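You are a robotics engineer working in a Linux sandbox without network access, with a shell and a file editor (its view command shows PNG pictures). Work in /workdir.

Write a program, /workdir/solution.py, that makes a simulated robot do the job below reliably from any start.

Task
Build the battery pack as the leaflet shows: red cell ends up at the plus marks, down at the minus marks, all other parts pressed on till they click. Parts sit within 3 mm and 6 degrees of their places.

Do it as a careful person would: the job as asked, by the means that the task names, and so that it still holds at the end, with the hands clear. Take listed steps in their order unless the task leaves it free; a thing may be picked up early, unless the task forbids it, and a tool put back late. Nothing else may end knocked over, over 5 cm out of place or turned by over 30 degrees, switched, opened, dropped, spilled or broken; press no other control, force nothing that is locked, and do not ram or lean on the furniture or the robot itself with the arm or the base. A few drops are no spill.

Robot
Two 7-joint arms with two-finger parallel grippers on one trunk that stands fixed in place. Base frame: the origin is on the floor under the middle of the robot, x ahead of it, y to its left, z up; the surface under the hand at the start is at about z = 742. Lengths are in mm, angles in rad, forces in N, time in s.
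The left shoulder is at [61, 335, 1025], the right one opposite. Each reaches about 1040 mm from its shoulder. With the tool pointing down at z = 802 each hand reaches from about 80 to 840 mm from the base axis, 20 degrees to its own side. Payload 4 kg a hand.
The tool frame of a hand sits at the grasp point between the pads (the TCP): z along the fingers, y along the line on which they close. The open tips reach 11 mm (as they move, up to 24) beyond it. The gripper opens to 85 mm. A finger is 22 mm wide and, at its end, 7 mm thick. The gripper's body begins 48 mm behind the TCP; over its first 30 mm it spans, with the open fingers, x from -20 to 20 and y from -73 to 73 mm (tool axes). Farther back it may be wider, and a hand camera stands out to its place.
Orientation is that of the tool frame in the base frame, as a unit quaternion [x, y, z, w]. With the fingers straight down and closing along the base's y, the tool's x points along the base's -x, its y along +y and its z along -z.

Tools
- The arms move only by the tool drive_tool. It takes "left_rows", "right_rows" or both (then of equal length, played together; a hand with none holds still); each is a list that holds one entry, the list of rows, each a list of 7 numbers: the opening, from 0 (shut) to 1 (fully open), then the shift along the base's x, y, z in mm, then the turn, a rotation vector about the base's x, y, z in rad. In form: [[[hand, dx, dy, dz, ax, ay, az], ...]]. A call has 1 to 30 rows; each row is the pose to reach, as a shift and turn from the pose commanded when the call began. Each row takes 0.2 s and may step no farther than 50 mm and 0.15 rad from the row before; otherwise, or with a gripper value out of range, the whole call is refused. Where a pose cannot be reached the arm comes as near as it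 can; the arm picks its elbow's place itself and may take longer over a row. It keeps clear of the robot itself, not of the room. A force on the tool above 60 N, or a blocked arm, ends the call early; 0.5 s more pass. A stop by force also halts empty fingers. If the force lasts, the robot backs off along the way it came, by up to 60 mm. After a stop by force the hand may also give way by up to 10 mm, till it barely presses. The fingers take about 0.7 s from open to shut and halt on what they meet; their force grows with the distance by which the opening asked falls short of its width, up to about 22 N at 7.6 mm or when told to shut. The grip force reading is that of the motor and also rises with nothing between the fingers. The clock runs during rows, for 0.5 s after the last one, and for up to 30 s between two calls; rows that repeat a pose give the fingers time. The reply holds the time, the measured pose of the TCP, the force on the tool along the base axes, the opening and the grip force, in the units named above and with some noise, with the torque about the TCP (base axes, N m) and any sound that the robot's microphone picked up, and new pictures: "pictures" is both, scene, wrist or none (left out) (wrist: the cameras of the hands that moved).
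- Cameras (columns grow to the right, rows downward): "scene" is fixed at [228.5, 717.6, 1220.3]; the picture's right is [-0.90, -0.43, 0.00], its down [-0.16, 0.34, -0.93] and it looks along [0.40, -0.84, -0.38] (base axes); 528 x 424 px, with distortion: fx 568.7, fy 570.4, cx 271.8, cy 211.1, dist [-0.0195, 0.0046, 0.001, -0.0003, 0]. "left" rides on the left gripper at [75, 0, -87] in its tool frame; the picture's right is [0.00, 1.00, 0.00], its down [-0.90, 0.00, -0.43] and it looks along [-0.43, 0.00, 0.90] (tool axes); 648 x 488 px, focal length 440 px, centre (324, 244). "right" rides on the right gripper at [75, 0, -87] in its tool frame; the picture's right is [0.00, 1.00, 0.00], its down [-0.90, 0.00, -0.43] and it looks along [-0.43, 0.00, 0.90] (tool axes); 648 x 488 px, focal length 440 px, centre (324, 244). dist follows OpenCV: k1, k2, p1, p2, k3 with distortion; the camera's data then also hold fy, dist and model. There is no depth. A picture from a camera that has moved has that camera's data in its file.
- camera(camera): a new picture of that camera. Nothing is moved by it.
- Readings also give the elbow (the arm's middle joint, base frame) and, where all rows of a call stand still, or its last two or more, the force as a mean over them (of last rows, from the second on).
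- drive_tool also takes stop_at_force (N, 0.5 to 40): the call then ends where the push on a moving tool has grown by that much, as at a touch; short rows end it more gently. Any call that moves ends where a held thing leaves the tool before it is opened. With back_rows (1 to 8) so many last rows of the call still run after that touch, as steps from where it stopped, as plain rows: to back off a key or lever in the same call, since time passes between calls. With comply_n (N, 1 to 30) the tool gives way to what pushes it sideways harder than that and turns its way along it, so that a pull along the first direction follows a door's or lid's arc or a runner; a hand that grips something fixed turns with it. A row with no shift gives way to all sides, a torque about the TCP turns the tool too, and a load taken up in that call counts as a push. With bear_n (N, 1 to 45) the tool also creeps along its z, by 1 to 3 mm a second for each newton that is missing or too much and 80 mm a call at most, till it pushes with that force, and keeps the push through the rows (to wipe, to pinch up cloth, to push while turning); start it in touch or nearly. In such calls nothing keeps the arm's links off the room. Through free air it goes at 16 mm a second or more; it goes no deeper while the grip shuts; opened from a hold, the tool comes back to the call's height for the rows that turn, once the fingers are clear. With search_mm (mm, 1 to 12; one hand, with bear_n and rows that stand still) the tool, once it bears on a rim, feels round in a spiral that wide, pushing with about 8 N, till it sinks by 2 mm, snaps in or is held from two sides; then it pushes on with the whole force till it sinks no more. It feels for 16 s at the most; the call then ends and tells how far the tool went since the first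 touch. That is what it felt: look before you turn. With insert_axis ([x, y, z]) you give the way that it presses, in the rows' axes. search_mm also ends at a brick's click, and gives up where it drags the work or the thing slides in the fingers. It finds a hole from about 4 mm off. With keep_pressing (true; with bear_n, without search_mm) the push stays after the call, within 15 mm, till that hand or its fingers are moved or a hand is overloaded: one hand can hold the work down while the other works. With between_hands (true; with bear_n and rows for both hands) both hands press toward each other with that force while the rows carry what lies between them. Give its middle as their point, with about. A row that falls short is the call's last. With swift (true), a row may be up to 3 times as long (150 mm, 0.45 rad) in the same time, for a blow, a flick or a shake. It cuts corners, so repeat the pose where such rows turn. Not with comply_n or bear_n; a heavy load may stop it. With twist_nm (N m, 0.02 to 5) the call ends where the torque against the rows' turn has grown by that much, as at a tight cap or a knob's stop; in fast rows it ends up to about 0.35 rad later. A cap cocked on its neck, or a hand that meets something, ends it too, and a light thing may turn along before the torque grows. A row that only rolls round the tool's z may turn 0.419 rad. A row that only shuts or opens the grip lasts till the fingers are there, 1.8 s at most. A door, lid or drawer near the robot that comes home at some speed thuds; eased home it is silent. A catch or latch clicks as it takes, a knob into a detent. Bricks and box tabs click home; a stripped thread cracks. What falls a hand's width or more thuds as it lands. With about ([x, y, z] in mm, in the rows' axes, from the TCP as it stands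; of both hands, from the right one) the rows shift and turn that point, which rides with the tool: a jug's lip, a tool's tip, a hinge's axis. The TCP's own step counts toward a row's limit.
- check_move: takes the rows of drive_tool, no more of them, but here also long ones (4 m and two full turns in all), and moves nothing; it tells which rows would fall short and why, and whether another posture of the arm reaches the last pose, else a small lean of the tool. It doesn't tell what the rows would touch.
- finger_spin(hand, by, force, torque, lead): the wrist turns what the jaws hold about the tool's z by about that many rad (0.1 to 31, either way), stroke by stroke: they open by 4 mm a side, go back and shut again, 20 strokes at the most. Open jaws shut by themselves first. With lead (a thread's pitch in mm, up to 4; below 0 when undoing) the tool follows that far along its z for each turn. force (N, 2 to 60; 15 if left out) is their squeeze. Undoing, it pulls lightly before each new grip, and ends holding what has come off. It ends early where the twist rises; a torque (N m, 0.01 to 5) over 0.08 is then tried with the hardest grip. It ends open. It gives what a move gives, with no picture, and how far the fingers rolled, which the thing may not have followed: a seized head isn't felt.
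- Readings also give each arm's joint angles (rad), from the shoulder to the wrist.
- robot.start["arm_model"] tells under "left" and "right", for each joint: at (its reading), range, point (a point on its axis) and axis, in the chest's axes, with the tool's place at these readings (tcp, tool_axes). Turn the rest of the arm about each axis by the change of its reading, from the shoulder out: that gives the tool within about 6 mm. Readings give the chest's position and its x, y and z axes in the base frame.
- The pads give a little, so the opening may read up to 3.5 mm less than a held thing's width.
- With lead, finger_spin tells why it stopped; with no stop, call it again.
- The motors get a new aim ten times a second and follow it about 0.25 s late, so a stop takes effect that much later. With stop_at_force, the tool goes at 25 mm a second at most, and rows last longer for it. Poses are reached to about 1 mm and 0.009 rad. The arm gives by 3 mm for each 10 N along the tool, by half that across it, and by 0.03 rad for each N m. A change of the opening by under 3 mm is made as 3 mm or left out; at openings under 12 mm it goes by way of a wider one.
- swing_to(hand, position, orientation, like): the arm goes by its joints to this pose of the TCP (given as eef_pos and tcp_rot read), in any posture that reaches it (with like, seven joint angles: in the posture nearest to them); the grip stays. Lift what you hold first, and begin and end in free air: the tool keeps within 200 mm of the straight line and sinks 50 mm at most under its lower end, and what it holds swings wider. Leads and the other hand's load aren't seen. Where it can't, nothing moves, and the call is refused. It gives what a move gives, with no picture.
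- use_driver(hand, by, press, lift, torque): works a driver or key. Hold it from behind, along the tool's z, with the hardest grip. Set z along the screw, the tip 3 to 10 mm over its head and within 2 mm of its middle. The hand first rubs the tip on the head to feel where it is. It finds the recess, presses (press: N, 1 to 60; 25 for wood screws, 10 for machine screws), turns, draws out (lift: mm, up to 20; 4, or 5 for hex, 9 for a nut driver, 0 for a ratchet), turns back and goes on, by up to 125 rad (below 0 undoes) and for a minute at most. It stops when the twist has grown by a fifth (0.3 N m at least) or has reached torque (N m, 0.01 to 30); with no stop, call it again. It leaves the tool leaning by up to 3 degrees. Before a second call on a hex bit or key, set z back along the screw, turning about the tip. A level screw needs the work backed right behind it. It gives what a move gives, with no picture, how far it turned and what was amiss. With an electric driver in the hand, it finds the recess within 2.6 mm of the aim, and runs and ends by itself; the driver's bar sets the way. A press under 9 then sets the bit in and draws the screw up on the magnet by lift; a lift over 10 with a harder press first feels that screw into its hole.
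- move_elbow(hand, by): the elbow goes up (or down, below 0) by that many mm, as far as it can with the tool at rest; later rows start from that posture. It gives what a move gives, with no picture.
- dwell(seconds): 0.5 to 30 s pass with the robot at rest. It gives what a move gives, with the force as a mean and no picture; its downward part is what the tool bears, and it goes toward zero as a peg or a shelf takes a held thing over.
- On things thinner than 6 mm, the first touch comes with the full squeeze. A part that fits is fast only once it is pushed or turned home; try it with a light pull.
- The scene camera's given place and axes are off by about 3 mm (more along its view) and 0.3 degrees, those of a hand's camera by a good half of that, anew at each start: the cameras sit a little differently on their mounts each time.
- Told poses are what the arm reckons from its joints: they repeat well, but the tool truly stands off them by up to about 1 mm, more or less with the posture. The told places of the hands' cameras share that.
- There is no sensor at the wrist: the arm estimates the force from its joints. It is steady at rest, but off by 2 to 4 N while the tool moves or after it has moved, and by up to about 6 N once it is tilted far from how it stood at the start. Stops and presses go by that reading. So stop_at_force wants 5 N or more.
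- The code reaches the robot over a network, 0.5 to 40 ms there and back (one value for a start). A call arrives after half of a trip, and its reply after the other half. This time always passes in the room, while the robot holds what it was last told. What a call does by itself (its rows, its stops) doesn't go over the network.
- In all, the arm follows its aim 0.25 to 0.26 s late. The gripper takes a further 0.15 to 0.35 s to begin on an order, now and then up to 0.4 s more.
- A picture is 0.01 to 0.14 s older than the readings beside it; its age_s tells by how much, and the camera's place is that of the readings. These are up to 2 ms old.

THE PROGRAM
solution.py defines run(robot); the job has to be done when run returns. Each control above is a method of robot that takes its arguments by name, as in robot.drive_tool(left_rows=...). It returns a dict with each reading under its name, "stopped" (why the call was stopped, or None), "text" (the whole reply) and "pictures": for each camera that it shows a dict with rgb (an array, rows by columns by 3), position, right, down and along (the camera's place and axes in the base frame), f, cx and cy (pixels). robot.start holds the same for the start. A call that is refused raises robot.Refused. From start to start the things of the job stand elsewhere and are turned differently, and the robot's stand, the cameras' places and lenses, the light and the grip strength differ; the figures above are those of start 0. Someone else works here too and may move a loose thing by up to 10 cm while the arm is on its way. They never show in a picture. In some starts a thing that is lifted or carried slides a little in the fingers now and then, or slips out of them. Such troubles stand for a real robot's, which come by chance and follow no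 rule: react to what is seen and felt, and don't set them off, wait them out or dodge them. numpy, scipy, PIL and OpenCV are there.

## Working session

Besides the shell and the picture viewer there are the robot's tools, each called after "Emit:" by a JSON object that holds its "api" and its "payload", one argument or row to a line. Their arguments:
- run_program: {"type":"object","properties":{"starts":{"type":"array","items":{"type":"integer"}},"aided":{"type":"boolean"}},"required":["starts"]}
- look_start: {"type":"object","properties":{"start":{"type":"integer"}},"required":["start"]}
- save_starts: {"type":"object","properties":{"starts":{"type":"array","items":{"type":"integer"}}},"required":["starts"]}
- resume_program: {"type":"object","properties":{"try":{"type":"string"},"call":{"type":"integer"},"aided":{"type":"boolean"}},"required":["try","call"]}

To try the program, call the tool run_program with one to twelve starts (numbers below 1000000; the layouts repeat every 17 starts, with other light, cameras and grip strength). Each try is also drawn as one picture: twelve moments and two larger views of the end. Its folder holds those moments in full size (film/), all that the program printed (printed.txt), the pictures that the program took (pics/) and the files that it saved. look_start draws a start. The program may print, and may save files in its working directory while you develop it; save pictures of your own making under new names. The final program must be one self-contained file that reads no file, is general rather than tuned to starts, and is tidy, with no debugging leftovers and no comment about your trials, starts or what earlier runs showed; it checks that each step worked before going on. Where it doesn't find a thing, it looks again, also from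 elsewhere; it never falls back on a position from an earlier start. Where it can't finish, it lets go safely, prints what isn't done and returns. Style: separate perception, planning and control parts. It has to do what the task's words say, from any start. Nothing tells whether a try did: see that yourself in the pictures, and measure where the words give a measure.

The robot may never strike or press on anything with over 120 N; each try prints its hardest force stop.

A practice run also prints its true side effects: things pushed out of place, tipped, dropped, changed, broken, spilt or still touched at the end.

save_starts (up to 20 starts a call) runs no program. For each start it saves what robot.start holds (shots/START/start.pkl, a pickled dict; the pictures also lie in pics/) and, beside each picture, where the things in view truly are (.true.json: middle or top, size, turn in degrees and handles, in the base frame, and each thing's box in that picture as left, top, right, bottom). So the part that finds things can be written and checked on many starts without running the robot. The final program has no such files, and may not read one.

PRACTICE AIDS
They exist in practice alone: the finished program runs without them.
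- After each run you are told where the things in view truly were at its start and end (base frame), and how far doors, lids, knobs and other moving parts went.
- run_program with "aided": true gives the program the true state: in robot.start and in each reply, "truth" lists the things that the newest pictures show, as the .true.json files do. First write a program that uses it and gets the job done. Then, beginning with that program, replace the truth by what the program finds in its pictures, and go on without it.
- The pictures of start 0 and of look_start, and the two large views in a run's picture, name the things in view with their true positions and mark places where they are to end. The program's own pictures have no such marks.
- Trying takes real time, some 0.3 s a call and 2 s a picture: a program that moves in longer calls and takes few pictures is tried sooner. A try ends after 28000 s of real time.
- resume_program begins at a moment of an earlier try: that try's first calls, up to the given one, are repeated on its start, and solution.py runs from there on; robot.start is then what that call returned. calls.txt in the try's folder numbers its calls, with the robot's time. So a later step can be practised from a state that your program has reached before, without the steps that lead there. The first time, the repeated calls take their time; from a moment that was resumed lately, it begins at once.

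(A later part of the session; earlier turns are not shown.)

```bash
cd /workdir && wc -l src/* && cat dev/make.sh dev/log.sh
```

```text
  200 src/a_head.py
  112 src/b_shapes.py
  340 src/c_vision.py
  264 src/d_scene.py
  158 src/e_arm.py
  243 src/f_plan.py
   70 src/g_rig.py
  269 src/h_build.py
 1656 total
#!/bin/bash
cd /workdir && cat src/[a-h]_*.py > solution.py && python -m py_compile solution.py && wc -l solution.py
#!/bin/bash
# compact log of a run
grep -v '^    call [0-9.]*  \[\]$' $(ls -d /workdir/runs/$1*)/printed.txt | sed 's/; the commanded pose.*got//; s/the force on the tool changed by as much as was asked/FORCE/; s/  */ /g; s/\[ /[/g; s/ \]/]/g' | awk '/^VIEW/{printf "V%s ",$2; next}{print}'
```

```bash
cd /workdir && cat src/a_head.py src/b_shapes.py src/c_vision.py
```

```text
"""Builds the seven-cell battery pack of the leaflet with a two-armed robot.

The file has five parts: geometry, the shapes of the things, perception (finding those
shapes in the hand cameras' pictures), planning (grasps, postures, paths) and control.
Lengths are in mm, angles in rad, and a pose is a 4 x 4 matrix.
"""
import itertools
import math
from dataclasses import dataclass, replace
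from functools import lru_cache

import cv2
import numpy as np
from scipy.sparse.csgraph import dijkstra
from scipy.spatial.transform import Rotation

HANDS = ("left", "right")
UP = np.array([0.0, 0.0, 1.0])
TABLE_Z = 741.0     # between the bare top and the 2 mm mat on it


class Trouble(Exception):
    """A step did not work."""


def LOG(*words):
    print(*words)


def KEEP(builder, view, count=[0]):
    import pickle
    count[0] += 1
    LOG('VIEW', count[0])
    pickle.dump({'shot': builder.rig.last_shot, 'mount': {h: c.mount for h, c in builder.cameras.items()}, 'gains': view.gains, 'start': {k: builder.rig.robot.start[k] for k in ('arm_model', 'chest position', 'chest axes')}, 'hand': builder.rig.last_hand,
                 'things': [(t.kind.name, t.frame) for t in builder.scene.things], 'seated': [(t.kind.name, p) for t, p in builder.scene.seated.values()],
                 'room': (builder.scene.room.mat_low, builder.scene.room.mat_high, builder.scene.room.fixtures[2][1]),
                 'load': builder.load and (builder.load.thing.kind.name, builder.load.frame)}, open('view%03d.pkl' % count[0], 'wb'))


# ======================================================================================
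# Geometry
# ======================================================================================

def pose(position=(0, 0, 0), rotation=np.eye(3)):
    result = np.eye(4)
    result[:3, :3] = rotation
    result[:3, 3] = position
    return result


def turn(axis, degrees):
    """The pose that turns about the axis "x", "y" or "z"."""
    return pose(rotation=Rotation.from_euler(axis, degrees, degrees=True).as_matrix())


def shift(x=0.0, y=0.0, z=0.0):
    return pose((x, y, z))


def inverse(frame):
    return pose(-frame[:3, :3].T @ frame[:3, 3], frame[:3, :3].T)


def carry(frame, points):
    """Points given in a frame (or in a stack of frames), in the frame's parent."""
    return points @ np.swapaxes(frame[..., :3, :3], -1, -2) + frame[..., None, :3, 3]


def unit(vectors):
    return vectors / np.maximum(np.linalg.norm(vectors, axis=-1, keepdims=True), 1e-9)


def rotation_between(start, end):
    return Rotation.from_matrix(end[:3, :3] @ start[:3, :3].T).as_rotvec()


def nudged(frame, twists, pivot, axes=np.eye(3)):
    """The frame shifted and turned about its point `pivot` by twists given in `axes`."""
    twists = np.asarray(twists, float)
    spin = Rotation.from_rotvec(twists[..., 3:] @ axes.T).as_matrix()
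    result = np.zeros(twists.shape[:-1] + (4, 4))
    result[..., :3, :3] = spin @ frame[:3, :3]
    result[..., :3, 3] = (frame[:3, :3] @ pivot + frame[:3, 3] + twists[..., :3] @ axes.T
                          - result[..., :3, :3] @ pivot)
    result[..., 3, 3] = 1.0
    return result


def spread(shape, first, second):
    """How far a shape's points lie apart, at most, in two poses."""
    return np.linalg.norm(carry(first, shape.corners) - carry(second, shape.corners), axis=1).max()


class Solid:
    """A convex prism of one paint, with rounded edges. A print is a thin one that has no bulk."""

    def __init__(self, outline, low, high, paint, rounding=0.0, is_print=False):
        outline = np.asarray(outline, float)
        count = len(outline)
        here = np.arange(count)
        after = (here + 1) % count
        sides = outline[after] - outline
        self.paint, self.rounding, self.is_print = paint, rounding, is_print
        self.corners = np.vstack([np.c_[outline, np.full(count, z)] for z in (low, high)])
        self.normals = np.vstack([unit(np.c_[sides[:, 1], -sides[:, 0], np.zeros(count)]),
                                  -UP, UP])
        self.edges = np.vstack([np.c_[here, after, here, np.full(count, count)],
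                                np.c_[here + count, after + count, here, np.full(count, count + 1)],
                                np.c_[after, after + count, here, after]])

    def placed(self, frame):
        other = object.__new__(Solid)
        other.__dict__.update(self.__dict__, corners=carry(frame, self.corners),
                              normals=self.normals @ frame[:3, :3].T)
        return other

    def surface(self, spacing):
        """Evenly spread points on the faces, with their normals and areas."""
        count = len(self.corners) // 2
        points, normals, areas = [], [], []
        faces = [[i, (i + 1) % count, (i + 1) % count + count, i + count] for i in range(count)]
        faces += [list(range(count)), list(range(count, 2 * count))]
        for face, normal in zip(faces, self.normals):
            ring = self.corners[face]
            along = unit(ring[1] - ring[0])
            axes = np.array([along, np.cross(normal, along)])
            flat = (ring - ring[0]) @ axes.T
            size = np.ptp(flat, axis=0)
            steps = np.maximum(np.round(size / spacing), 1).astype(int)
            grid = (np.mgrid[:steps[0], :steps[1]].reshape(2, -1).T + 0.5) * size / steps
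            grid += flat.min(axis=0)
            contour = flat.astype(np.float32)
            grid = grid[[cv2.pointPolygonTest(contour, tuple(p), False) >= 0 for p in grid]]
            points.append(ring[0] + grid @ axes)
            normals.append(np.tile(normal, (len(grid), 1)))
            areas.append(np.full(len(grid), cv2.contourArea(contour) / max(len(grid), 1)))
        return np.vstack(points), np.vstack(normals), np.concatenate(areas)


def block(x0, x1, y0, y1, z0, z1, paint, **finish):
    return Solid([(x0, y0), (x1, y0), (x1, y1), (x0, y1)], z0, z1, paint, **finish)


def drum(radius, z0, z1, paint, x=0.0, y=0.0, **finish):
    angles = np.arange(20) * math.pi / 10
    outline = 1.008 * radius * np.c_[np.cos(angles), np.sin(angles)] + (x, y)
    return Solid(outline, z0, z1, paint, **finish)


class Shape:
    """A rigid thing made of solids."""

    def __init__(self, solids, spacing=4.0):
        self.solids, self.spacing = solids, spacing
        self.paints = np.array([s.paint for s in solids])
        self.roundings = np.array([s.rounding for s in solids])
        self.bulky = np.array([not s.is_print for s in solids])
        self.normals = np.vstack([s.normals for s in solids])
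        self.offsets = np.concatenate([(s.corners @ s.normals.T).max(axis=0) for s in solids])
        self.first_face = np.cumsum([0] + [len(s.normals) for s in solids[:-1]])
        first_corner = np.cumsum([0] + [len(s.corners) for s in solids[:-1]])
        self.corners = np.vstack([s.corners for s in solids])
        self.edges = np.vstack([
            np.c_[s.edges + (c, c, f, f), np.full(len(s.edges), index)]
            for index, (s, c, f) in enumerate(zip(solids, first_corner, self.first_face))])
        self.middles = np.array([s.corners.mean(axis=0) for s in solids])
        self.centre = (self.corners.min(axis=0) + self.corners.max(axis=0)) / 2
        self.radius = np.linalg.norm(self.corners - self.centre, axis=1).max()
        self._skin = None

    def gaps(self, points):
        """How far points lie outside each solid (below zero: inside)."""
        return np.maximum.reduceat(points @ self.normals.T - self.offsets, self.first_face, axis=-1)

    def cast(self, eye, rays):
        """For unit rays from one point: the distance to the first solid met, and its index."""
        depth, index = np.full(len(rays), np.inf), np.full(len(rays), -1)
        near = np.linalg.norm(np.cross(rays, self.centre - eye), axis=1) < self.radius
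        if near.any():
            slope = (rays[near] @ self.normals.T).astype(np.float32)
            slope[slope == 0] = 1e-9
            reach = (self.offsets - self.normals @ eye).astype(np.float32) / slope
            enter = np.maximum.reduceat(np.where(slope < 0, reach, -np.inf), self.first_face, axis=1)
            leave = np.minimum.reduceat(np.where(slope > 0, reach, np.inf), self.first_face, axis=1)
            enter[(enter > leave) | (enter < 0)] = np.inf
            depth[near] = enter.min(axis=1)
            index[near] = np.where(np.isfinite(depth[near]), enter.argmin(axis=1), -1)
        return depth, index

    @property
    def skin(self):
        """Points on the outer surface: places, normals, areas and paints."""
        if self._skin is None:
            pieces = [(*s.surface(self.spacing / 2 if s.is_print else self.spacing), s.paint)
                      for s in self.solids]
            points, normals, areas = (np.concatenate([p[k] for p in pieces]) for k in range(3))
            paints = np.concatenate([np.full(len(p[0]), p[3]) for p in pieces])
            bare = (self.gaps(points + 0.03 * normals).min(axis=1) > 0) & (areas > 1.0)
            self._skin = points[bare], normals[bare], areas[bare], paints[bare]
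        return self._skin


# ======================================================================================
# The shapes of the things
# ======================================================================================

DARK, LIGHT, GREY, RED, ORANGE, TEAL, BLUE, BOARD, GOLD, MAT, CLUTTER, ANY = range(12)

SOCKET_X = 26.0 * np.arange(-3, 4)      # along the base, from its red post to its black one
FILM = 0.1                              # thickness given to a print


def patch(x0, x1, y0, y1, z, paint):
    return block(x0, x1, y0, y1, z, z + FILM, paint, is_print=True)


def spot(radius, z, paint, x=0.0, y=0.0):
    return drum(radius, z, z + FILM, paint, x, y, is_print=True)


def base_solids():
    solids = [block(-177, 179.5, -33.6, 33.6, 0, 4, DARK), block(-93.5, 93.5, -15.5, 15.5, 4, 20, DARK),
              block(-117, -95, -12, 12, 4, 66, RED), drum(3.7, 66, 83, RED, -106),
              block(95, 117, -12, 12, 4, 66, DARK), drum(5.2, 66, 83, DARK, 106),
              block(-165, -135, -5, 5, 4, 17, GREY),
              block(151, 165, -20, 4, 4, 17, LIGHT),
              block(151, 165, 6, 20, 4, 17, LIGHT)]
    for index, x in enumerate(SOCKET_X):
        solids.append(spot(12.3, 20, ANY, x))
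        for y in (-25, 25):
            if index % 2:
                solids.append(patch(x - 6.5, x + 6.5, y - 1.75, y + 1.75, 4, LIGHT))
            else:
                solids += [patch(x - 6.5, x + 6.5, y - 1.75, y + 1.75, 4, RED),
                           patch(x - 1.75, x + 1.75, y + 1.75, y + 6.5, 4, RED),
                           patch(x - 1.75, x + 1.75, y - 6.5, y - 1.75, 4, RED)]
    return solids


def holder_solids():
    arc = np.linspace(-math.pi / 2, math.pi / 2, 11)
    end = np.vstack([[(93.5, -15.5)], np.c_[105.5 + 15.5 * np.cos(arc), 15.5 * np.sin(arc)], [(93.5, 15.5)]])
    solids = [Solid(-end, 0, 18, RED), Solid(end, 0, 18, GREY), block(-93.5, 93.5, -15.5, 15.5, 0, 18, GREY)]
    for z in (-FILM, 18):
        solids += [spot(11.2, z, ANY, x) for x in SOCKET_X]
        solids += [spot(4.7, z, ANY, -106), spot(6.0, z, ANY, 106)]
    return solids


RACK_HOLES = [(x, -24.0) for x in (-60, -20, 20, 60)] + [(x, 24.0) for x in (-40, 0, 40)]

BASE = Shape(base_solids(), spacing=9.0)
HOLDER = Shape(holder_solids(), spacing=6.0)
CELL = Shape([drum(10.5, -35, 25.3, TEAL, rounding=1.2), drum(10.5, 25.3, 34, RED, rounding=0.3),
              drum(4.3, 34, 35, LIGHT), spot(8.7, -35 - FILM, LIGHT)], spacing=5.0)
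LINK = Shape([block(-25, 25, -11.3, 11.3, 10, 22, BLUE, rounding=1.2), block(-18.2, 18.2, -4, 4, 22, 23, LIGHT),
              drum(10.7, 0, 10, ANY, -13), drum(10.7, 0, 10, ANY, 13)], spacing=3.5)
CAP = Shape([drum(12, 10, 22, RED, rounding=0.6), drum(10.7, 0, 10, ANY), drum(4.8, 22, 27.5, ANY),
             drum(4.8, 27.5, 29, GOLD, rounding=0.5)], spacing=3.0)
MODULE = Shape([block(-15, 15, -25, 25, 8, 20, BOARD, rounding=1.2), block(-4, 4, -17.2, 1, 0, 8, LIGHT),
                block(-4, 4, 9, 17.2, 0, 8, LIGHT), patch(-7, 7, -21.3, -17, 20, LIGHT),
                patch(-5, 5, 8.5, 16.8, 20, DARK), patch(-9.5, -3.5, -4.5, -0.5, 20, DARK),
                patch(1.8, 7.8, -4.5, -0.5, 20, DARK)], spacing=3.0)
FUSE = Shape([block(-14.4, 14.4, -4, 4, 10.5, 29, ORANGE, rounding=0.6),
              block(-15.5, 15.5, -5, 5, 29, 32, ORANGE, rounding=0.8), block(-3.7, 3.7, -1.5, 1.5, 0, 10.5, ORANGE),
              block(-12, -3.7, -1.5, 1.5, 0, 10.5, LIGHT), block(3.7, 12, -1.5, 1.5, 0, 10.5, LIGHT)], spacing=3.0)
RACK = Shape([block(-80, 80, -44, 44, 0, 4, LIGHT)]
             + [drum(14, 4, 20, LIGHT, x, y) for x, y in RACK_HOLES]
             + [spot(11.5, 20, ANY, x, y) for x, y in RACK_HOLES], spacing=9.0)
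STAND = Shape([block(-24, 24, -51.5, 51.5, 0, 3, LIGHT), block(-7, 7, -3, 35, 3, 13, LIGHT),
               block(-15, 15, -42, -32, 3, 16, LIGHT)], spacing=6.0)
SIDEWAYS = pose(rotation=np.array([[0.0, 0, 1], [1, 0, 0], [0, 1, 0]]))     # outlines in y and z
LEAFLET = Shape([Solid([(-96.5, 0), (-93, 0), (46, 262), (43, 264)], -210, 210, CLUTTER).placed(SIDEWAYS),
                 Solid([(-90, 0), (96, 0), (45, 255)], -203, 203, ANY).placed(SIDEWAYS),
                 patch(-210, 210, -150, -97, 0, MAT), patch(-260, -210, -150, 0, 0, MAT),
                 patch(210, 260, -150, 0, 0, MAT)], spacing=22.0)


def tip_reach(width):
    """How far the fingertips stand beyond the TCP at an opening."""
    return 10.8 + 0.92 * (math.sqrt(57.15 ** 2 - (width / 2 - 4.6) ** 2) - 42.8)


def bar(start, end, radius):
    """The outline of a straight bar between two points."""
    along = radius * unit(np.subtract(end, start))
    across = np.array([-along[1], along[0]])
    return [start - along - across, end + along - across, end + along + across, start - along + across]


def pad_solids(width):
    tip, bevel = tip_reach(width), 3.0
    outline = [(-11, tip - 38), (11, tip - 38), (11, tip - bevel), (11 - bevel, tip),
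               (bevel - 11, tip), (-11, tip - bevel)]
    pad = Solid(outline, -width / 2 - 6.6, -width / 2, ANY).placed(turn("x", 90))
    return [pad, pad.placed(turn("z", 180))]


@lru_cache(maxsize=64)
def gripper_shape(width):
    """The hand in its tool frame, with its linkage, body and cameras."""
    tip, half = tip_reach(width), width / 2
    knuckle, crank = np.array([half + 26, tip - 52]), np.array([62.5, -67 - 0.33 * width])
    back = block(-7.5, 7.5, half + 6.6, half + 13.5, tip - 42, tip - 6.5, ANY)
    finger = [block(-13.5, 13.5, half + 1, half + 14, tip - 52, tip - 39, ANY),
              Solid(bar(knuckle, crank, 6.5), -13.5, 13.5, ANY).placed(SIDEWAYS),
              Solid(bar(np.array([half + 10, tip - 46]), knuckle, 6), -13.5, 13.5, ANY).placed(SIDEWAYS),
              Solid(bar(np.array([half + 3, tip - 58]), np.array([13.0, -86]), 6.5), -19, 19, ANY).placed(SIDEWAYS)]
    body = [Solid([(-42, -95), (42, -95), (42, -78), (16, -48), (-16, -48), (-42, -78)], -19, 19, ANY).placed(SIDEWAYS),
< truncated lines 310-382 >
... = np.vstack([np.c_[self.focal * np.eye(2), self.centre], UP]) @ inverse(camera)[:3]
        self.hand = gripper_shape(round(shot.width, 1))
        self.hidden = self.cover(self.hand, self.tool, grow=3)
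        self.hidden[[0, -1]] = self.hidden[:, [0, -1]] = True
        self.claim([])

    def claim(self, things, afresh=True):
        """Notes for each pixel the depth and the paint of the known thing that it shows."""
        if afresh:
            self.depth = np.where(self.hidden, 0, np.inf).astype(np.float32)
            self.paint = np.full(self.hidden.shape, -1, np.int8)
        for shape, frame in things:
            rows, columns = 2 * np.array(np.nonzero(self.cover(shape, frame)[::2, ::2]))
            pixels = np.c_[columns, rows] + 0.5
            distance, paint = first_met(self, pixels, [(shape, frame)])
            depth = distance * (self.rays(pixels) @ self.axes[:, 2])
            nearer = depth < self.depth[rows, columns]
            for down, right in ((0, 0), (0, 1), (1, 0), (1, 1)):
                where = rows[nearer] + down, columns[nearer] + right
                self.depth[where], self.paint[where] = depth[nearer], paint[nearer]
        self.depth[self.hidden] = 0

    def project(self, points):
        local = (points - self.eye) @ self.axes
        depth = np.maximum(local[..., 2], 1e-3)
        return self.centre + self.focal * local[..., :2] / depth[..., None], depth

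    def rays(self, pixels):
        return unit(np.c_[(pixels - self.centre) / self.focal, np.ones(len(pixels))]) @ self.axes.T

    def on_level(self, pixels, height):
        """Where the pixels' rays meet a level plane."""
        rays = self.rays(pixels)
        return self.eye + rays * ((height - self.eye[2]) / np.minimum(rays[:, 2], -1e-3))[:, None]

    def inside(self, pixels, border=1):
        return ((pixels > border) & (pixels < self.size - 1 - border)).all(axis=-1)

    def frames(self, shape, frames):
        """Whether a thing may show in the picture, for a pose or a stack of poses."""
        pixels, depth = self.project(carry(frames, shape.centre[None])[..., 0, :])
        return self.inside(pixels, -1.3 * self.focal * shape.radius / depth[..., None]) & (depth > 20)

    def cover(self, shape, frame, grow=0):
        """The mask of the pixels that a thing fills."""
        mask = np.zeros(self.maps.shape[:2], np.uint8)
        for solid in shape.solids:
            pixels, depth = self.project(carry(frame, solid.corners))
            if not solid.is_print and (depth > 20).sum() > len(depth) / 2:
                hull = cv2.convexHull(np.clip(pixels[depth > 5], -9000, 9000).round().astype(np.int32))
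                cv2.fillConvexPoly(mask, hull, 1)
        return cv2.dilate(mask, np.ones((2 * grow + 1,) * 2, np.uint8)) > 0

    def sample(self, image, pixels):
        pixels = pixels.astype(np.float32)
        return cv2.remap(image, pixels[..., 0], pixels[..., 1], cv2.INTER_LINEAR,
                         borderMode=cv2.BORDER_REPLICATE)

    def fit_of(self, pixels, paints):
        columns, rows = np.moveaxis(np.clip(pixels + 0.5, 0, self.size - 1).astype(np.int32), -1, 0)
        return self.maps[rows, columns, paints]

    def evidence(self, frames, points, paints):
        """For points in each of a stack of frames: how well the picture fits their paints, and
        whether that is news, which it is if they are in sight and no known thing explains the paint."""
        matrices = (self.lens @ frames).astype(np.float32)
        across, down, depth = np.swapaxes(matrices[..., :3] @ points.T.astype(np.float32) + matrices[..., 3:], 0, 1)
        depth = np.maximum(depth, 1)
        columns = np.clip(across / depth + 0.5, 0, self.size[0] - 1).astype(np.int32)
        index = np.clip(down / depth + 0.5, 0, self.size[1] - 1).astype(np.int32) * int(self.size[0]) + columns
        return (self.maps.take(index * (ANY + 1) + paints),
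                (self.depth.take(index) > depth - 3) & (self.paint.take(index) != paints))


def exposure(shape):
    """For each sight line: which skin points the shape itself does not hide."""
    if not hasattr(shape, "exposed"):
        points = shape.skin[0]
        shape.exposed = np.zeros((len(SIGHT_LINES), len(points)), bool)
        for index, line in enumerate(SIGHT_LINES):
            eye = shape.centre + 10 * shape.radius * line
            distance = np.linalg.norm(points - eye, axis=1)
            shape.exposed[index] = shape.cast(eye, unit(points - eye))[0] > distance - 1.0
    return shape.exposed


def paint_score(shape, poses, views, count=None, strictness=1.0):
    """For each pose: the skin area seen in its own paint less `strictness` times that seen
    in another, and the area seen at all. Faces seen at a slant count for less."""
    points, normals, areas, paints = shape.skin
    weights = areas * np.array([PAINT_WEIGHT.get(p, 1.0) for p in paints])
    chosen = np.flatnonzero(weights)
    if count and count < len(chosen):
        marks = (np.arange(count) + 0.5) / count * weights.sum()
        chosen = np.searchsorted(np.cumsum(weights), marks)
        weights = np.full(len(weights), weights.sum() / count)
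    points, normals, weights, paints = points[chosen], normals[chosen], weights[chosen], paints[chosen]
    exposed = exposure(shape)[:, chosen]
    score, seen = np.zeros(len(poses)), np.zeros(len(poses))
    for view in views:
        near = np.flatnonzero(view.frames(shape, poses))
        for some in np.array_split(near, len(near) * len(points) // 100000 + 1) if len(near) else ():
            eyes = np.einsum("nij,ni->nj", poses[some, :3, :3], view.eye - poses[some, :3, 3])
            lines = unit(eyes - shape.centre)
            fit, news = view.evidence(poses[some], points, paints)
            area = np.maximum(lines @ normals.T - 0.15, 0) * weights * news
            area *= exposed[(lines @ SIGHT_LINES.T).argmax(axis=1)]
            score[some] += (area * (fit - strictness * (1 - fit))).sum(axis=1)
            seen[some] += area.sum(axis=1)
    return score, seen


def improve(shape, frame, views, scatter, strictness=1.0, rounds=7, tries=90, axes=np.eye(3)):
    """Raises the paint score by a random search that narrows as it goes."""
    random = np.random.default_rng(0)
    middle, scatter = np.zeros(6), np.array(scatter, float)
    for _ in range(rounds):
        twists = middle + scatter * random.standard_normal((tries, 6))
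        twists[0] = middle
        score, _ = paint_score(shape, nudged(frame, twists, shape.centre, axes), views, 300, strictness)
        best = twists[np.argsort(-score)[:tries // 7]]
        scatter = 0.35 * scatter + 0.65 * np.sqrt(((best - middle) ** 2).mean(axis=0))
        middle = best.mean(axis=0)
    return nudged(frame, middle, shape.centre, axes)


def first_met(view, pixels, things):
    """Distance to and paint of the first solid along the pixels' rays (-1 where there is none)."""
    rays = view.rays(pixels)
    depth, paint = np.full(len(rays), np.inf), np.full(len(rays), -1)
    for shape, frame in things:
        distance, index = shape.cast((view.eye - frame[:3, 3]) @ frame[:3, :3], rays @ frame[:3, :3])
        nearer = distance < depth
        depth[nearer], paint[nearer] = distance[nearer], shape.paints[index[nearer]]
    return depth, paint


def outline(shape, frame, view, others, spacing):
    """Points on the shape's visible paint borders: their places on the shape,
    their outward normals in the picture, and the paints inside and outside."""
    eye = (view.eye - frame[:3, 3]) @ frame[:3, :3]
    front = shape.normals @ eye > shape.offsets
    edges = shape.edges[front[shape.edges[:, 2]] != front[shape.edges[:, 3]]]
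    pixels, depth = view.project(carry(frame, shape.corners))
    edges = edges[(depth[edges[:, 0]] > 25) & (depth[edges[:, 1]] > 25)]
    spans = pixels[edges[:, 1]] - pixels[edges[:, 0]]
    lengths = np.linalg.norm(spans, axis=1)
    marks = np.arange(spacing / 2, lengths.sum(), spacing)
    which = np.searchsorted(np.cumsum(lengths), marks)
    share = ((np.cumsum(lengths)[which] - marks) / lengths[which])[:, None]
    points = share * shape.corners[edges[which, 0]] + (1 - share) * shape.corners[edges[which, 1]]
    normals = unit(spans[which] @ [[0, 1], [-1, 0]])
    pixels, _ = view.project(carry(frame, points))
    middles, _ = view.project(carry(frame, shape.middles[edges[which, 4]]))
    normals *= np.sign(((pixels - middles) * normals).sum(axis=1))[:, None]
    shown = view.inside(pixels, 4)
    points, normals, pixels, edges = (a[shown] for a in (points, normals, pixels, edges[which]))
    own = shape.paints[edges[:, 4]]
    things = [(shape, frame), *others]
    distance = np.linalg.norm(points - eye, axis=1)
    depth, _ = first_met(view, pixels, things)
    _, inner = first_met(view, pixels - 1.5 * normals, things)
    beyond, outer = first_met(view, pixels + 1.5 * normals, things)
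    keep = (depth > distance - 1.0) & (inner == own) & (outer != own) & (beyond > distance - 4.0)
    first, second = shape.normals[edges[:, 2]], shape.normals[edges[:, 3]]
    mitre = (first + second) / (1 + (first * second).sum(axis=1))[:, None]
    grazing = unit(np.cross(np.cross(first, second), points - eye))
    grazing *= np.sign((grazing * mitre).sum(axis=1))[:, None]
    points = points + shape.roundings[edges[:, 4], None] * (grazing - mitre)
    return points[keep], normals[keep], own[keep], np.where(outer[keep] < 0, ANY, outer[keep])


def find_borders(view, pixels, normals, inner, outer, reach):
    """How far along each normal the paint border really lies, and how sure that is."""
    steps = np.arange(-reach - 3, reach + 4)
    lines = pixels[:, None] + steps[:, None] * normals[:, None]
    colours = view.sample(view.rgb, lines)
    change = view.fit_of(lines, inner[:, None]) - view.fit_of(lines, outer[:, None])
    fall = (change[:, :-6] + change[:, 1:-5] - change[:, 5:-1] - change[:, 6:]) / 2
    fall = np.clip(fall, 0, 1) + np.where((inner == ANY) & np.isin(outer, (ANY, DARK, GREY)), 0.4, 0.05)[:, None]
    slope = np.linalg.norm(colours[:, 4:-2] - colours[:, 2:-4], axis=-1)
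    best = (fall * np.sqrt(slope) * np.exp(-0.5 * (steps[3:-3] / reach) ** 2)).argmax(axis=1)
    rows = np.arange(len(best))
    local = colours[rows[:, None], best[:, None] + np.arange(7)]
    contrast = local[:, 5] - local[:, 1]
    rise = np.maximum((np.diff(local, axis=1) * contrast[:, None]).sum(axis=-1), 0) ** 2 + 1e-12
    fine = (rise * np.arange(-2.5, 3)).sum(axis=1) / rise.sum(axis=1)
    sure = np.minimum(2 * fall[rows, best], 1) * ramp(np.linalg.norm(contrast, axis=1), 0.02, 0.1)
    return steps[3:-3][best] + fine, sure


@dataclass
class Fit:
    frame: np.ndarray
    found: float        # the share of the visible paint borders that lie where they should
    length: float       # of those borders, in pixels

    @property
    def merit(self):
        return self.found * self.length / (self.length + 25)


def fit_edges(shape, frame, views, doubt, others=(), axes=np.eye(3), reaches=(8, 5, 3, 2), hand=True):
    """Fits the shape's paint borders to the pictures. `doubt` tells how far the given pose may be
    off in `axes`; the other things, and the hand unless told otherwise, may hide the borders.
    Of several pictures each may be shifted by a few pixels, as the cameras' axes are not exact."""
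    views = [view for view in views if view.frames(shape, frame)]
    start, doubt, slack = frame, np.asarray(doubt, float), 1.5 * (len(views) > 1)
    state = np.zeros(6 + 2 * len(views))
    for reach in reaches:
        matches, length = [], 0
        for index, view in enumerate(views):
            spacing = np.clip(shape.radius * view.focal / np.linalg.norm(
                carry(frame, shape.centre[None])[0] - view.eye) / 30, 2.0, 5.0)
            points, normals, inner, outer = outline(
                shape, frame, view, [*others, (view.hand, view.tool)] if hand else others, spacing)
            if len(points) >= 4:
                slide = np.zeros((len(state) - 6, len(points)))
                slide[2 * index:2 * index + 2] = slack * normals.T
                pixels = view.project(carry(frame, points))[0] + normals * (state[6:] @ slide)[:, None]
                offset, sure = find_borders(view, pixels, normals, inner, outer, reach)
                matches.append((view, points, normals, pixels + offset[:, None] * normals, sure, slide))
                length += spacing * len(points)
        if not matches:
            return Fit(start, 0.0, 0)
        sure, slide = (np.hstack([match[k] for match in matches]) for k in (4, 5))
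        for scale in (reach / 2, reach / 3, reach / 4):
            probes = nudged(start, (state[:6] + 1e-3 * np.eye(7, 6, -1)) * doubt, shape.centre, axes)
            misses = np.hstack([((view.project(carry(probes, points))[0] - seen) * normals).sum(axis=-1)
                                for view, points, normals, seen, _, _ in matches]) + state[6:] @ slide
            slopes = np.vstack([(misses[1:] - misses[0]) / 1e-3, slide])
            weighted = slopes * 0.5 * sure / (1 + (misses[0] / scale) ** 2) ** 2
            step = np.linalg.solve(weighted @ slopes.T + np.eye(len(state)), -weighted @ misses[0] - state)
            state = state + step
        frame = nudged(start, state[:6] * doubt, shape.centre, axes)
    return Fit(frame, float(np.mean(sure * (abs(misses[0] + step @ slopes) < 1.3))), length)


@dataclass
class Shot:
    """A picture, with the pose and the opening of the hand that took it."""
    picture: dict
    tool: np.ndarray
    width: float


class HandCamera:
    """Turns one hand's shots into views."""

    def __init__(self):
        self.gains, self.mount = np.ones(3, np.float32), np.eye(4)

    def calibrate(self, shots):
        """Finds how the camera really sits on the hand from the dark pads, in shots with the hand open."""
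        last = shots[-1]
        blend = np.mean([shot.picture["rgb"] for shot in shots], axis=0)
        view = View(Shot({**last.picture, "rgb": blend}, last.tool, last.width), np.eye(4), self.gains)
        pads = Shape(pad_solids(last.width))
        points, normals, _, _ = outline(pads, last.tool, view, [(view.hand, last.tool)], 4.0)
        offsets = np.mgrid[-6:6.1:0.6, -6:6.1:0.6, -10:10.1:1].reshape(3, -1).T @ view.axes.T
        pixels, _ = view.project(carry(last.tool, points) + offsets[:, None])
        brightness = cv2.GaussianBlur(view.rgb.mean(axis=2), (0, 0), 1.5)
        contrast = view.sample(brightness, pixels + 2 * normals) - view.sample(brightness, pixels - 2 * normals)
        seen = fit_edges(pads, shift(*offsets[contrast.sum(axis=1).argmax()]) @ last.tool, [view],
                         [3, 3, 3, 1e-4, 1e-4, 0.005], axes=view.axes, reaches=(5, 3, 2), hand=False)
        self.mount = inverse(seen.frame) @ last.tool

    def view(self, shot):
        view = View(shot, self.mount, self.gains)
        self.gains = view.gains
        return view
```

```bash
cd /workdir && cat src/d_scene.py
```

```text
# ======================================================================================
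# Perception: the things on the table
# ======================================================================================

@dataclass(eq=False)
class Kind:
    """A sort of thing: its shape, how many there are, and how it is told from the rest."""
    name: str
    shape: Shape
    count: int
    keys: list          # the paints that give it away, each with its middle and its size
    rests: list         # the turns in which it can lie on a level top
    steady: int = 1     # in how many of the first of those it may be set down

    def resting(self, rest):
        return shift(z=-carry(rest, self.shape.corners)[:, 2].min()) @ rest


UPRIGHT, OVERTURNED, ON_SIDE, ON_END = np.eye(4), turn("x", 180), turn("x", 90), turn("y", 90)
KINDS = {kind.name: kind for kind in [
    Kind("base", BASE, 1, [(RED, (-106, 0, 60), 22)], [UPRIGHT]),
    Kind("holder", HOLDER, 1, [(RED, (-107, 0, 12), 22)], [UPRIGHT, ON_SIDE]),
    Kind("rack", RACK, 1, [(LIGHT, (0, 0, 4), 100)], [UPRIGHT]),
    Kind("stand", STAND, 1, [(LIGHT, (0, 0, 3), 60)], [UPRIGHT]),
    Kind("cell", CELL, 7, [(TEAL, (0, 0, 0), 20), (RED, (0, 0, 32), 18), (LIGHT, (0, 0, -35), 14)],
         [UPRIGHT, OVERTURNED, ON_SIDE], 3),
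    Kind("link", LINK, 3, [(BLUE, (0, 0, 16), 28)], [UPRIGHT, OVERTURNED, ON_SIDE, ON_END], 3),
    Kind("module", MODULE, 1, [(BOARD, (0, 0, 14), 30)],
         [UPRIGHT, OVERTURNED, ON_SIDE, turn("x", -90), ON_END, turn("y", -90)], 6),
    Kind("fuse", FUSE, 1, [(ORANGE, (0, 0, 21), 20)], [turn("x", 88), OVERTURNED, ON_END, UPRIGHT]),
    Kind("cap", CAP, 1, [(RED, (0, 0, 16), 20)], [UPRIGHT, ON_SIDE, OVERTURNED], 2)]}

GRID_STEP = 4.0
GRID = np.stack(np.mgrid[120:1080:GRID_STEP, -720:560:GRID_STEP, 0:1], axis=-1)[:, :, 0]


def paint_plan(views, paint, height):
    """A plan of the level `height`: the share of the views that show a paint there."""
    fits, news = np.array([view.evidence(shift(z=height)[None], GRID.reshape(-1, 3), paint) for view in views]
                          ).swapaxes(0, 1)
    return ((fits * news).sum(axis=0) / (news.sum(axis=0) + 0.3)).reshape(GRID.shape[:2])


def peaks(plan, size, count):
    """The places of the plan's highest hills of about that size."""
    plan = cv2.GaussianBlur(plan, (0, 0), size / 3 / GRID_STEP)
    tops = (plan == cv2.dilate(plan, np.ones((5, 5), np.uint8))) & (plan > 0.12)
    return GRID[tops][np.argsort(-plan[tops])[:count]]


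class Room:
    """The table and what stands fixed round it, placed by the edges of the green mat."""

    def __init__(self, views):
        green = (paint_plan(views, MAT, TABLE_Z) > 0.4).astype(np.uint8)
        _, labels, stats, _ = cv2.connectedComponentsWithStats(
            cv2.morphologyEx(green, cv2.MORPH_OPEN, np.ones((5, 5), np.uint8)))
        if len(stats) < 2:
            raise Trouble("the work mat is not in sight")
        mat = GRID[labels == 1 + stats[1:, cv2.CC_STAT_AREA].argmax()]
        low = mat.min(axis=0)[:2] - GRID_STEP / 2
        self.place(low, np.array([low[0] + 520, mat[:, 1].max() + GRID_STEP / 2]), views)

    def place(self, mat_low, mat_high, views):
        self.mat_low, self.mat_high = (front, right), (_, left) = mat_low, mat_high
        self.low, self.high = self.mat_low - (260, 65), self.mat_high + (20, 40)
        (near, wall), (back, far) = self.low, self.high
        self.walls = Shape([block(-900, back, wall - 300, wall, 0, 2000, ANY),
                            block(back, back + 300, wall - 300, 1500, 0, 2000, ANY),
                            block(front + 255, back, far + 85, 1500, 0, TABLE_Z + 270, ANY)])
        self.other_kit = Shape([block(front + 20, back, far + 8, 1500, 0, TABLE_Z + 35, BLUE),
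                                block(front - 5, back, left + 13, 1500, 0, TABLE_Z + 1, BLUE)])
        self.ground = Shape([block(-900, back, wall, 1500, 0, TABLE_Z - 1, ANY),
                             block(front, front + 520, right, left, 0, TABLE_Z + 1, MAT)]), np.eye(4)
        self.fixtures = [(self.walls, np.eye(4)), (self.other_kit, np.eye(4)), (LEAFLET, self.find_leaflet(views))]
        spots = GRID + (TABLE_Z + 1.5) * UP
        self.open = self.holds(GRID) & (LEAFLET.gaps(carry(inverse(self.fixtures[2][1]), spots))[..., 1] > 8)

    def find_leaflet(self, views):
        """The leaflet stands on the mat and faces the robot."""
        (front, right), (back, left) = self.mat_low, self.mat_high
        poses = np.array([shift(x, y, TABLE_Z + 1) @ turn("z", yaw) for x in np.arange(front + 150, back, 30)
                          for y in np.arange(right + 150, left - 120, 40) for yaw in range(-120, -50, 12)])
        scores, fits = paint_score(LEAFLET, poses, views, 150, strictness=30)[0], []
        while len(fits) < 10 and all(fit.found < 0.47 for fit in fits):
            guess = poses[scores.argmax()]
            scores[np.linalg.norm((poses - guess)[:, :2, 3], axis=1) < 55] = -np.inf
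            guess = improve(LEAFLET, guess, views, [20, 25, 0, 0, 0, 0.1], strictness=30)
            fits.append(fit_edges(LEAFLET, guess, views, [9, 9, 0.1, 1e-4, 1e-4, 0.03], reaches=(20, 10, 4)))
        return max(fits, key=lambda fit: fit.found).frame

    def floor(self, point):
        """The height of the top at a point."""
        on_mat = (self.mat_low < point[:2]).all() and (point[:2] < self.mat_high).all()
        return TABLE_Z + (1.0 if on_mat else -1.0)

    def holds(self, points, margin=0.0):
        """Which points lie over this kit's part of the table."""
        return ((self.low + margin < points[..., :2]) & (points[..., :2] < self.high - margin)).all(axis=-1)


@dataclass(eq=False)
class Thing:
    kind: Kind
    frame: np.ndarray = None    # None while it is in a hand or its place is not known
    last_seen: np.ndarray = None

    def lose(self, frame):
        self.frame, self.last_seen = None, frame[:3, 3]

    @property
    def body(self):
        return self.kind.shape, self.frame

    @property
    def middle(self):
        return carry(self.frame, self.kind.shape.centre[None])[0]


class Scene:
    """Where everything is."""

    def __init__(self, views):
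        self.room = Room(views)
        self.things = [Thing(kind) for kind in KINDS.values() for _ in range(kind.count)]
        self.base, self.seated = self.things[0], {}

    def all(self, name):
        return [thing for thing in self.things if thing.kind.name == name]

    def bodies(self, *but, near=None):
        """The shapes and poses of the fixtures and of the things whose places are known."""
        return self.room.fixtures + [thing.body for thing in self.things if thing.frame is not None
                                     and thing not in but and (near is None or np.linalg.norm(thing.middle - near) < thing.kind.shape.radius + 130)]

    def settled(self, kind, frame):
        """The pose set flat on the top or the rack under it, or None if it leans or lies higher."""
        up = frame[2, :3]
        ups = np.array([rest[2, :3] for rest in kind.rests])
        if kind.shape in (CELL, CAP):
            ups[ups[:, 2] ** 2 < 0.5] = unit(up * (1, 1, 0))
        ups = np.vstack([ups, ups * (-1, -1, 1)])
        flat = frame[:3, :3] @ ups[(ups @ up).argmax()]
        axis = np.cross(flat, UP)
        frame = nudged(frame, np.r_[0, 0, 0, axis], kind.shape.centre)
        middle, bottom = carry(frame, kind.shape.centre[None])[0], carry(frame, kind.shape.corners)[:, 2].min()
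        floor, rack = self.room.floor(middle), self.all("rack")[0]
        if kind.shape is CELL and rack.frame is not None and abs(up[2]) > 0.9:
            floor += 4.0 * (RACK.gaps(carry(inverse(rack.frame), middle[None]) * (1, 1, 0) + UP).min() < 0)
        level = np.linalg.norm(axis) * kind.shape.radius < 4.0 + 0.02 * kind.shape.radius
        return shift(z=floor - bottom) @ frame if level and abs(bottom - floor) < 6 else None

    def refine(self, kind, frame, views, others):
        """The edge fit near a pose. What lies flat is kept flat."""
        flat, spin = self.settled(kind, frame), 4.0 / kind.shape.radius
        if flat is None:
            fit = fit_edges(kind.shape, frame, views, [3, 3, 2, spin, spin, spin], others)
            flat = self.settled(kind, fit.frame)
            if flat is None:
                return fit
        return fit_edges(kind.shape, flat, views, [3, 3, 0.3, 0.004, 0.004, spin], others)

    def guesses(self, kind, views):
        """Rough poses round the patches of a kind's paints that no known thing explains."""
        turns = np.array([turn("z", angle) for angle in range(0, 360, 15 if kind.shape.radius < 100 else 5)])
        guesses = []
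        for rest, (paint, point, size) in itertools.product(map(kind.resting, kind.rests), kind.keys):
            x, y, height = carry(rest, np.array([point], float))[0]
            if height > 2:
                plan = paint_plan(views, paint, TABLE_Z + height) * self.room.open
                for place in peaks(plan, size, 4 + kind.count):
                    poses = pose(place + TABLE_Z * UP) @ turns @ shift(-x, -y) @ rest
                    guesses.append(poses[paint_score(kind.shape, poses, views, 150, 0.5)[0].argmax()])
        return np.array(guesses).reshape(-1, 4, 4)

    def judge(self, kind, frame, views, others):
        """The fit near a pose, or near that pose half turned, and how believable it is."""
        shape, verdicts = kind.shape, []
        for half_turns in range(2 if shape in (MODULE, RACK, STAND) else 1):
            frame = nudged(frame, [0, 0, 0, 0, 0, half_turns * math.pi], shape.centre, frame[:3, :3])
            fit = self.refine(kind, frame, views, others)
            frame, (score, seen) = fit.frame, paint_score(shape, fit.frame[None], views)
            leaning = self.settled(kind, frame) is None
            verdicts.append((frame, fit.merit + 0.3 * score[0] / (seen[0] + 50) - 0.15 * leaning))
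            if 0: LOG(kind.name, carry(fit.frame, shape.centre[None])[0].round(1), 'tilt %.0f' % np.degrees(np.arccos(np.clip(fit.frame[2, 2], -1, 1))), 'found %.2f len %d ratio %.2f seen %d worth %.2f' % (fit.found, fit.length, score.max() / (seen[0] + 1), seen[0], verdicts[-1][1]))
        return max(verdicts, key=lambda verdict: verdict[1])

    def examine(self, kind, guesses, views, least):
        """The most believable pose from some guesses at one place: flat ones first, then leaning ones."""
        scatter = max(4.0, kind.keys[0][2] / 6)
        others, best = self.bodies(near=guesses[0][:3, 3]), None
        for lean, guess in itertools.product((0.0, 0.2) if kind.shape.radius < 50 else (0.0,), guesses):
            frame = improve(kind.shape, guess, views, [scatter, scatter, 15 * lean, lean, lean, 0.12], rounds=5)
            frame, worth = self.judge(kind, frame, views, others)
            if worth > least:
                best, least = frame, worth
            if least > (0.75 if lean else 0.9) and best is not None:
                break
        return best

    def discover(self, kind, views, least):
        """Yields the poses of things of a kind that no known thing explains, the clearest first."""
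        guesses, misses = self.guesses(kind, views), 0
        while len(guesses) and misses < 3:
            scores = paint_score(kind.shape, guesses, views, 300, strictness=0.4)[0]
            guesses = guesses[np.argsort(-scores)[:(scores > 15).sum()]]
            if len(guesses):
                middles = carry(guesses, kind.shape.centre[None])[:, 0, :2]
                close = np.flatnonzero(np.linalg.norm(middles - middles[0], axis=1) < 27)[:5]
                frame = self.examine(kind, guesses[close], views, least)
                guesses, misses = np.delete(guesses, close[0] if frame is not None else close, 0), misses + (frame is None)
                if frame is not None:
                    yield frame

    def search(self, views, lost):
        """Looks for lost things in the views."""
        for view in views:
            view.claim(self.bodies())
        for least, kind in itertools.product((0.72, 0.55), dict.fromkeys(thing.kind for thing in lost)):
            wanted = [thing for thing in lost if thing.kind is kind and thing.frame is None]
            for thing, frame in zip(wanted, self.discover(kind, views, least)):
                thing.frame = frame
                for view in views:
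                    view.claim([thing.body], afresh=False)
        for thing in lost:
            if thing.frame is not None:
                thing.frame = self.refine(thing.kind, thing.frame, views, self.bodies(thing, near=thing.middle)).frame

    def track(self, thing, views, in_front=()):
        """Follows a thing that is about where it was. One that is not there is lost."""
        others = [*self.bodies(thing, near=thing.middle), *in_front]
        fit = self.refine(thing.kind, thing.frame, views, others)
        LOG('track', thing.kind.name, (fit.frame - thing.frame)[:3, 3].round(1), np.degrees(rotation_between(thing.frame, fit.frame)).round(1), 'found %.2f len %d' % (fit.found, fit.length))
        thing.frame = fit.frame
        if fit.length > 40 and fit.found < 0.35:
            thing.lose(fit.frame)
        return thing.frame is not None

    def in_hand(self, kind, frame, view, firm):
        """A held part's pose in the tool's frame. The pads leave it free to slide and turn between them."""
        shape, axes, held = kind.shape, view.tool[:3, :3], view.tool @ frame
        doubt = [1.5, 0.3, 1.5, 0.004 if firm else 0.1, 1.5 / shape.radius, 0.004]
        fit = fit_edges(shape, held, [view], doubt, axes=axes, reaches=(14, 7, 4, 2))
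        LOG('in hand', kind.name, (inverse(view.tool) @ fit.frame - frame)[:3, 3].round(1), np.degrees(rotation_between(frame, inverse(view.tool) @ fit.frame)).round(1), 'found %.2f len %d' % (fit.found, fit.length))
        return inverse(view.tool) @ fit.frame

    def join(self, thing, seat, place, views):
        """Makes a part one with the base if the views show it at its place there."""
        base, shape = self.base, thing.kind.shape
        thing.frame = base.frame @ place
        if self.track(base, views):
            goal, spin = base.frame @ place, 2.0 / shape.radius
            fit = fit_edges(shape, goal, views, [2, 2, 0.5, spin, spin, spin], [base.body])
            LOG('join', thing.kind.name, (inverse(goal) @ fit.frame)[:3, 3].round(1), np.degrees(rotation_between(goal, fit.frame)).round(1), 'found %.2f len %d' % (fit.found, fit.length))
            if fit.merit > 0.3 and spread(shape, fit.frame, goal) < 4.5:
                self.things.remove(thing)
                self.seated[seat] = thing, place
                solids = base.kind.shape.solids + [solid.placed(place) for solid in shape.solids]
                base.kind = replace(base.kind, shape=Shape(solids, BASE.spacing))
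                return True
        thing.lose(thing.frame)
        return False
```

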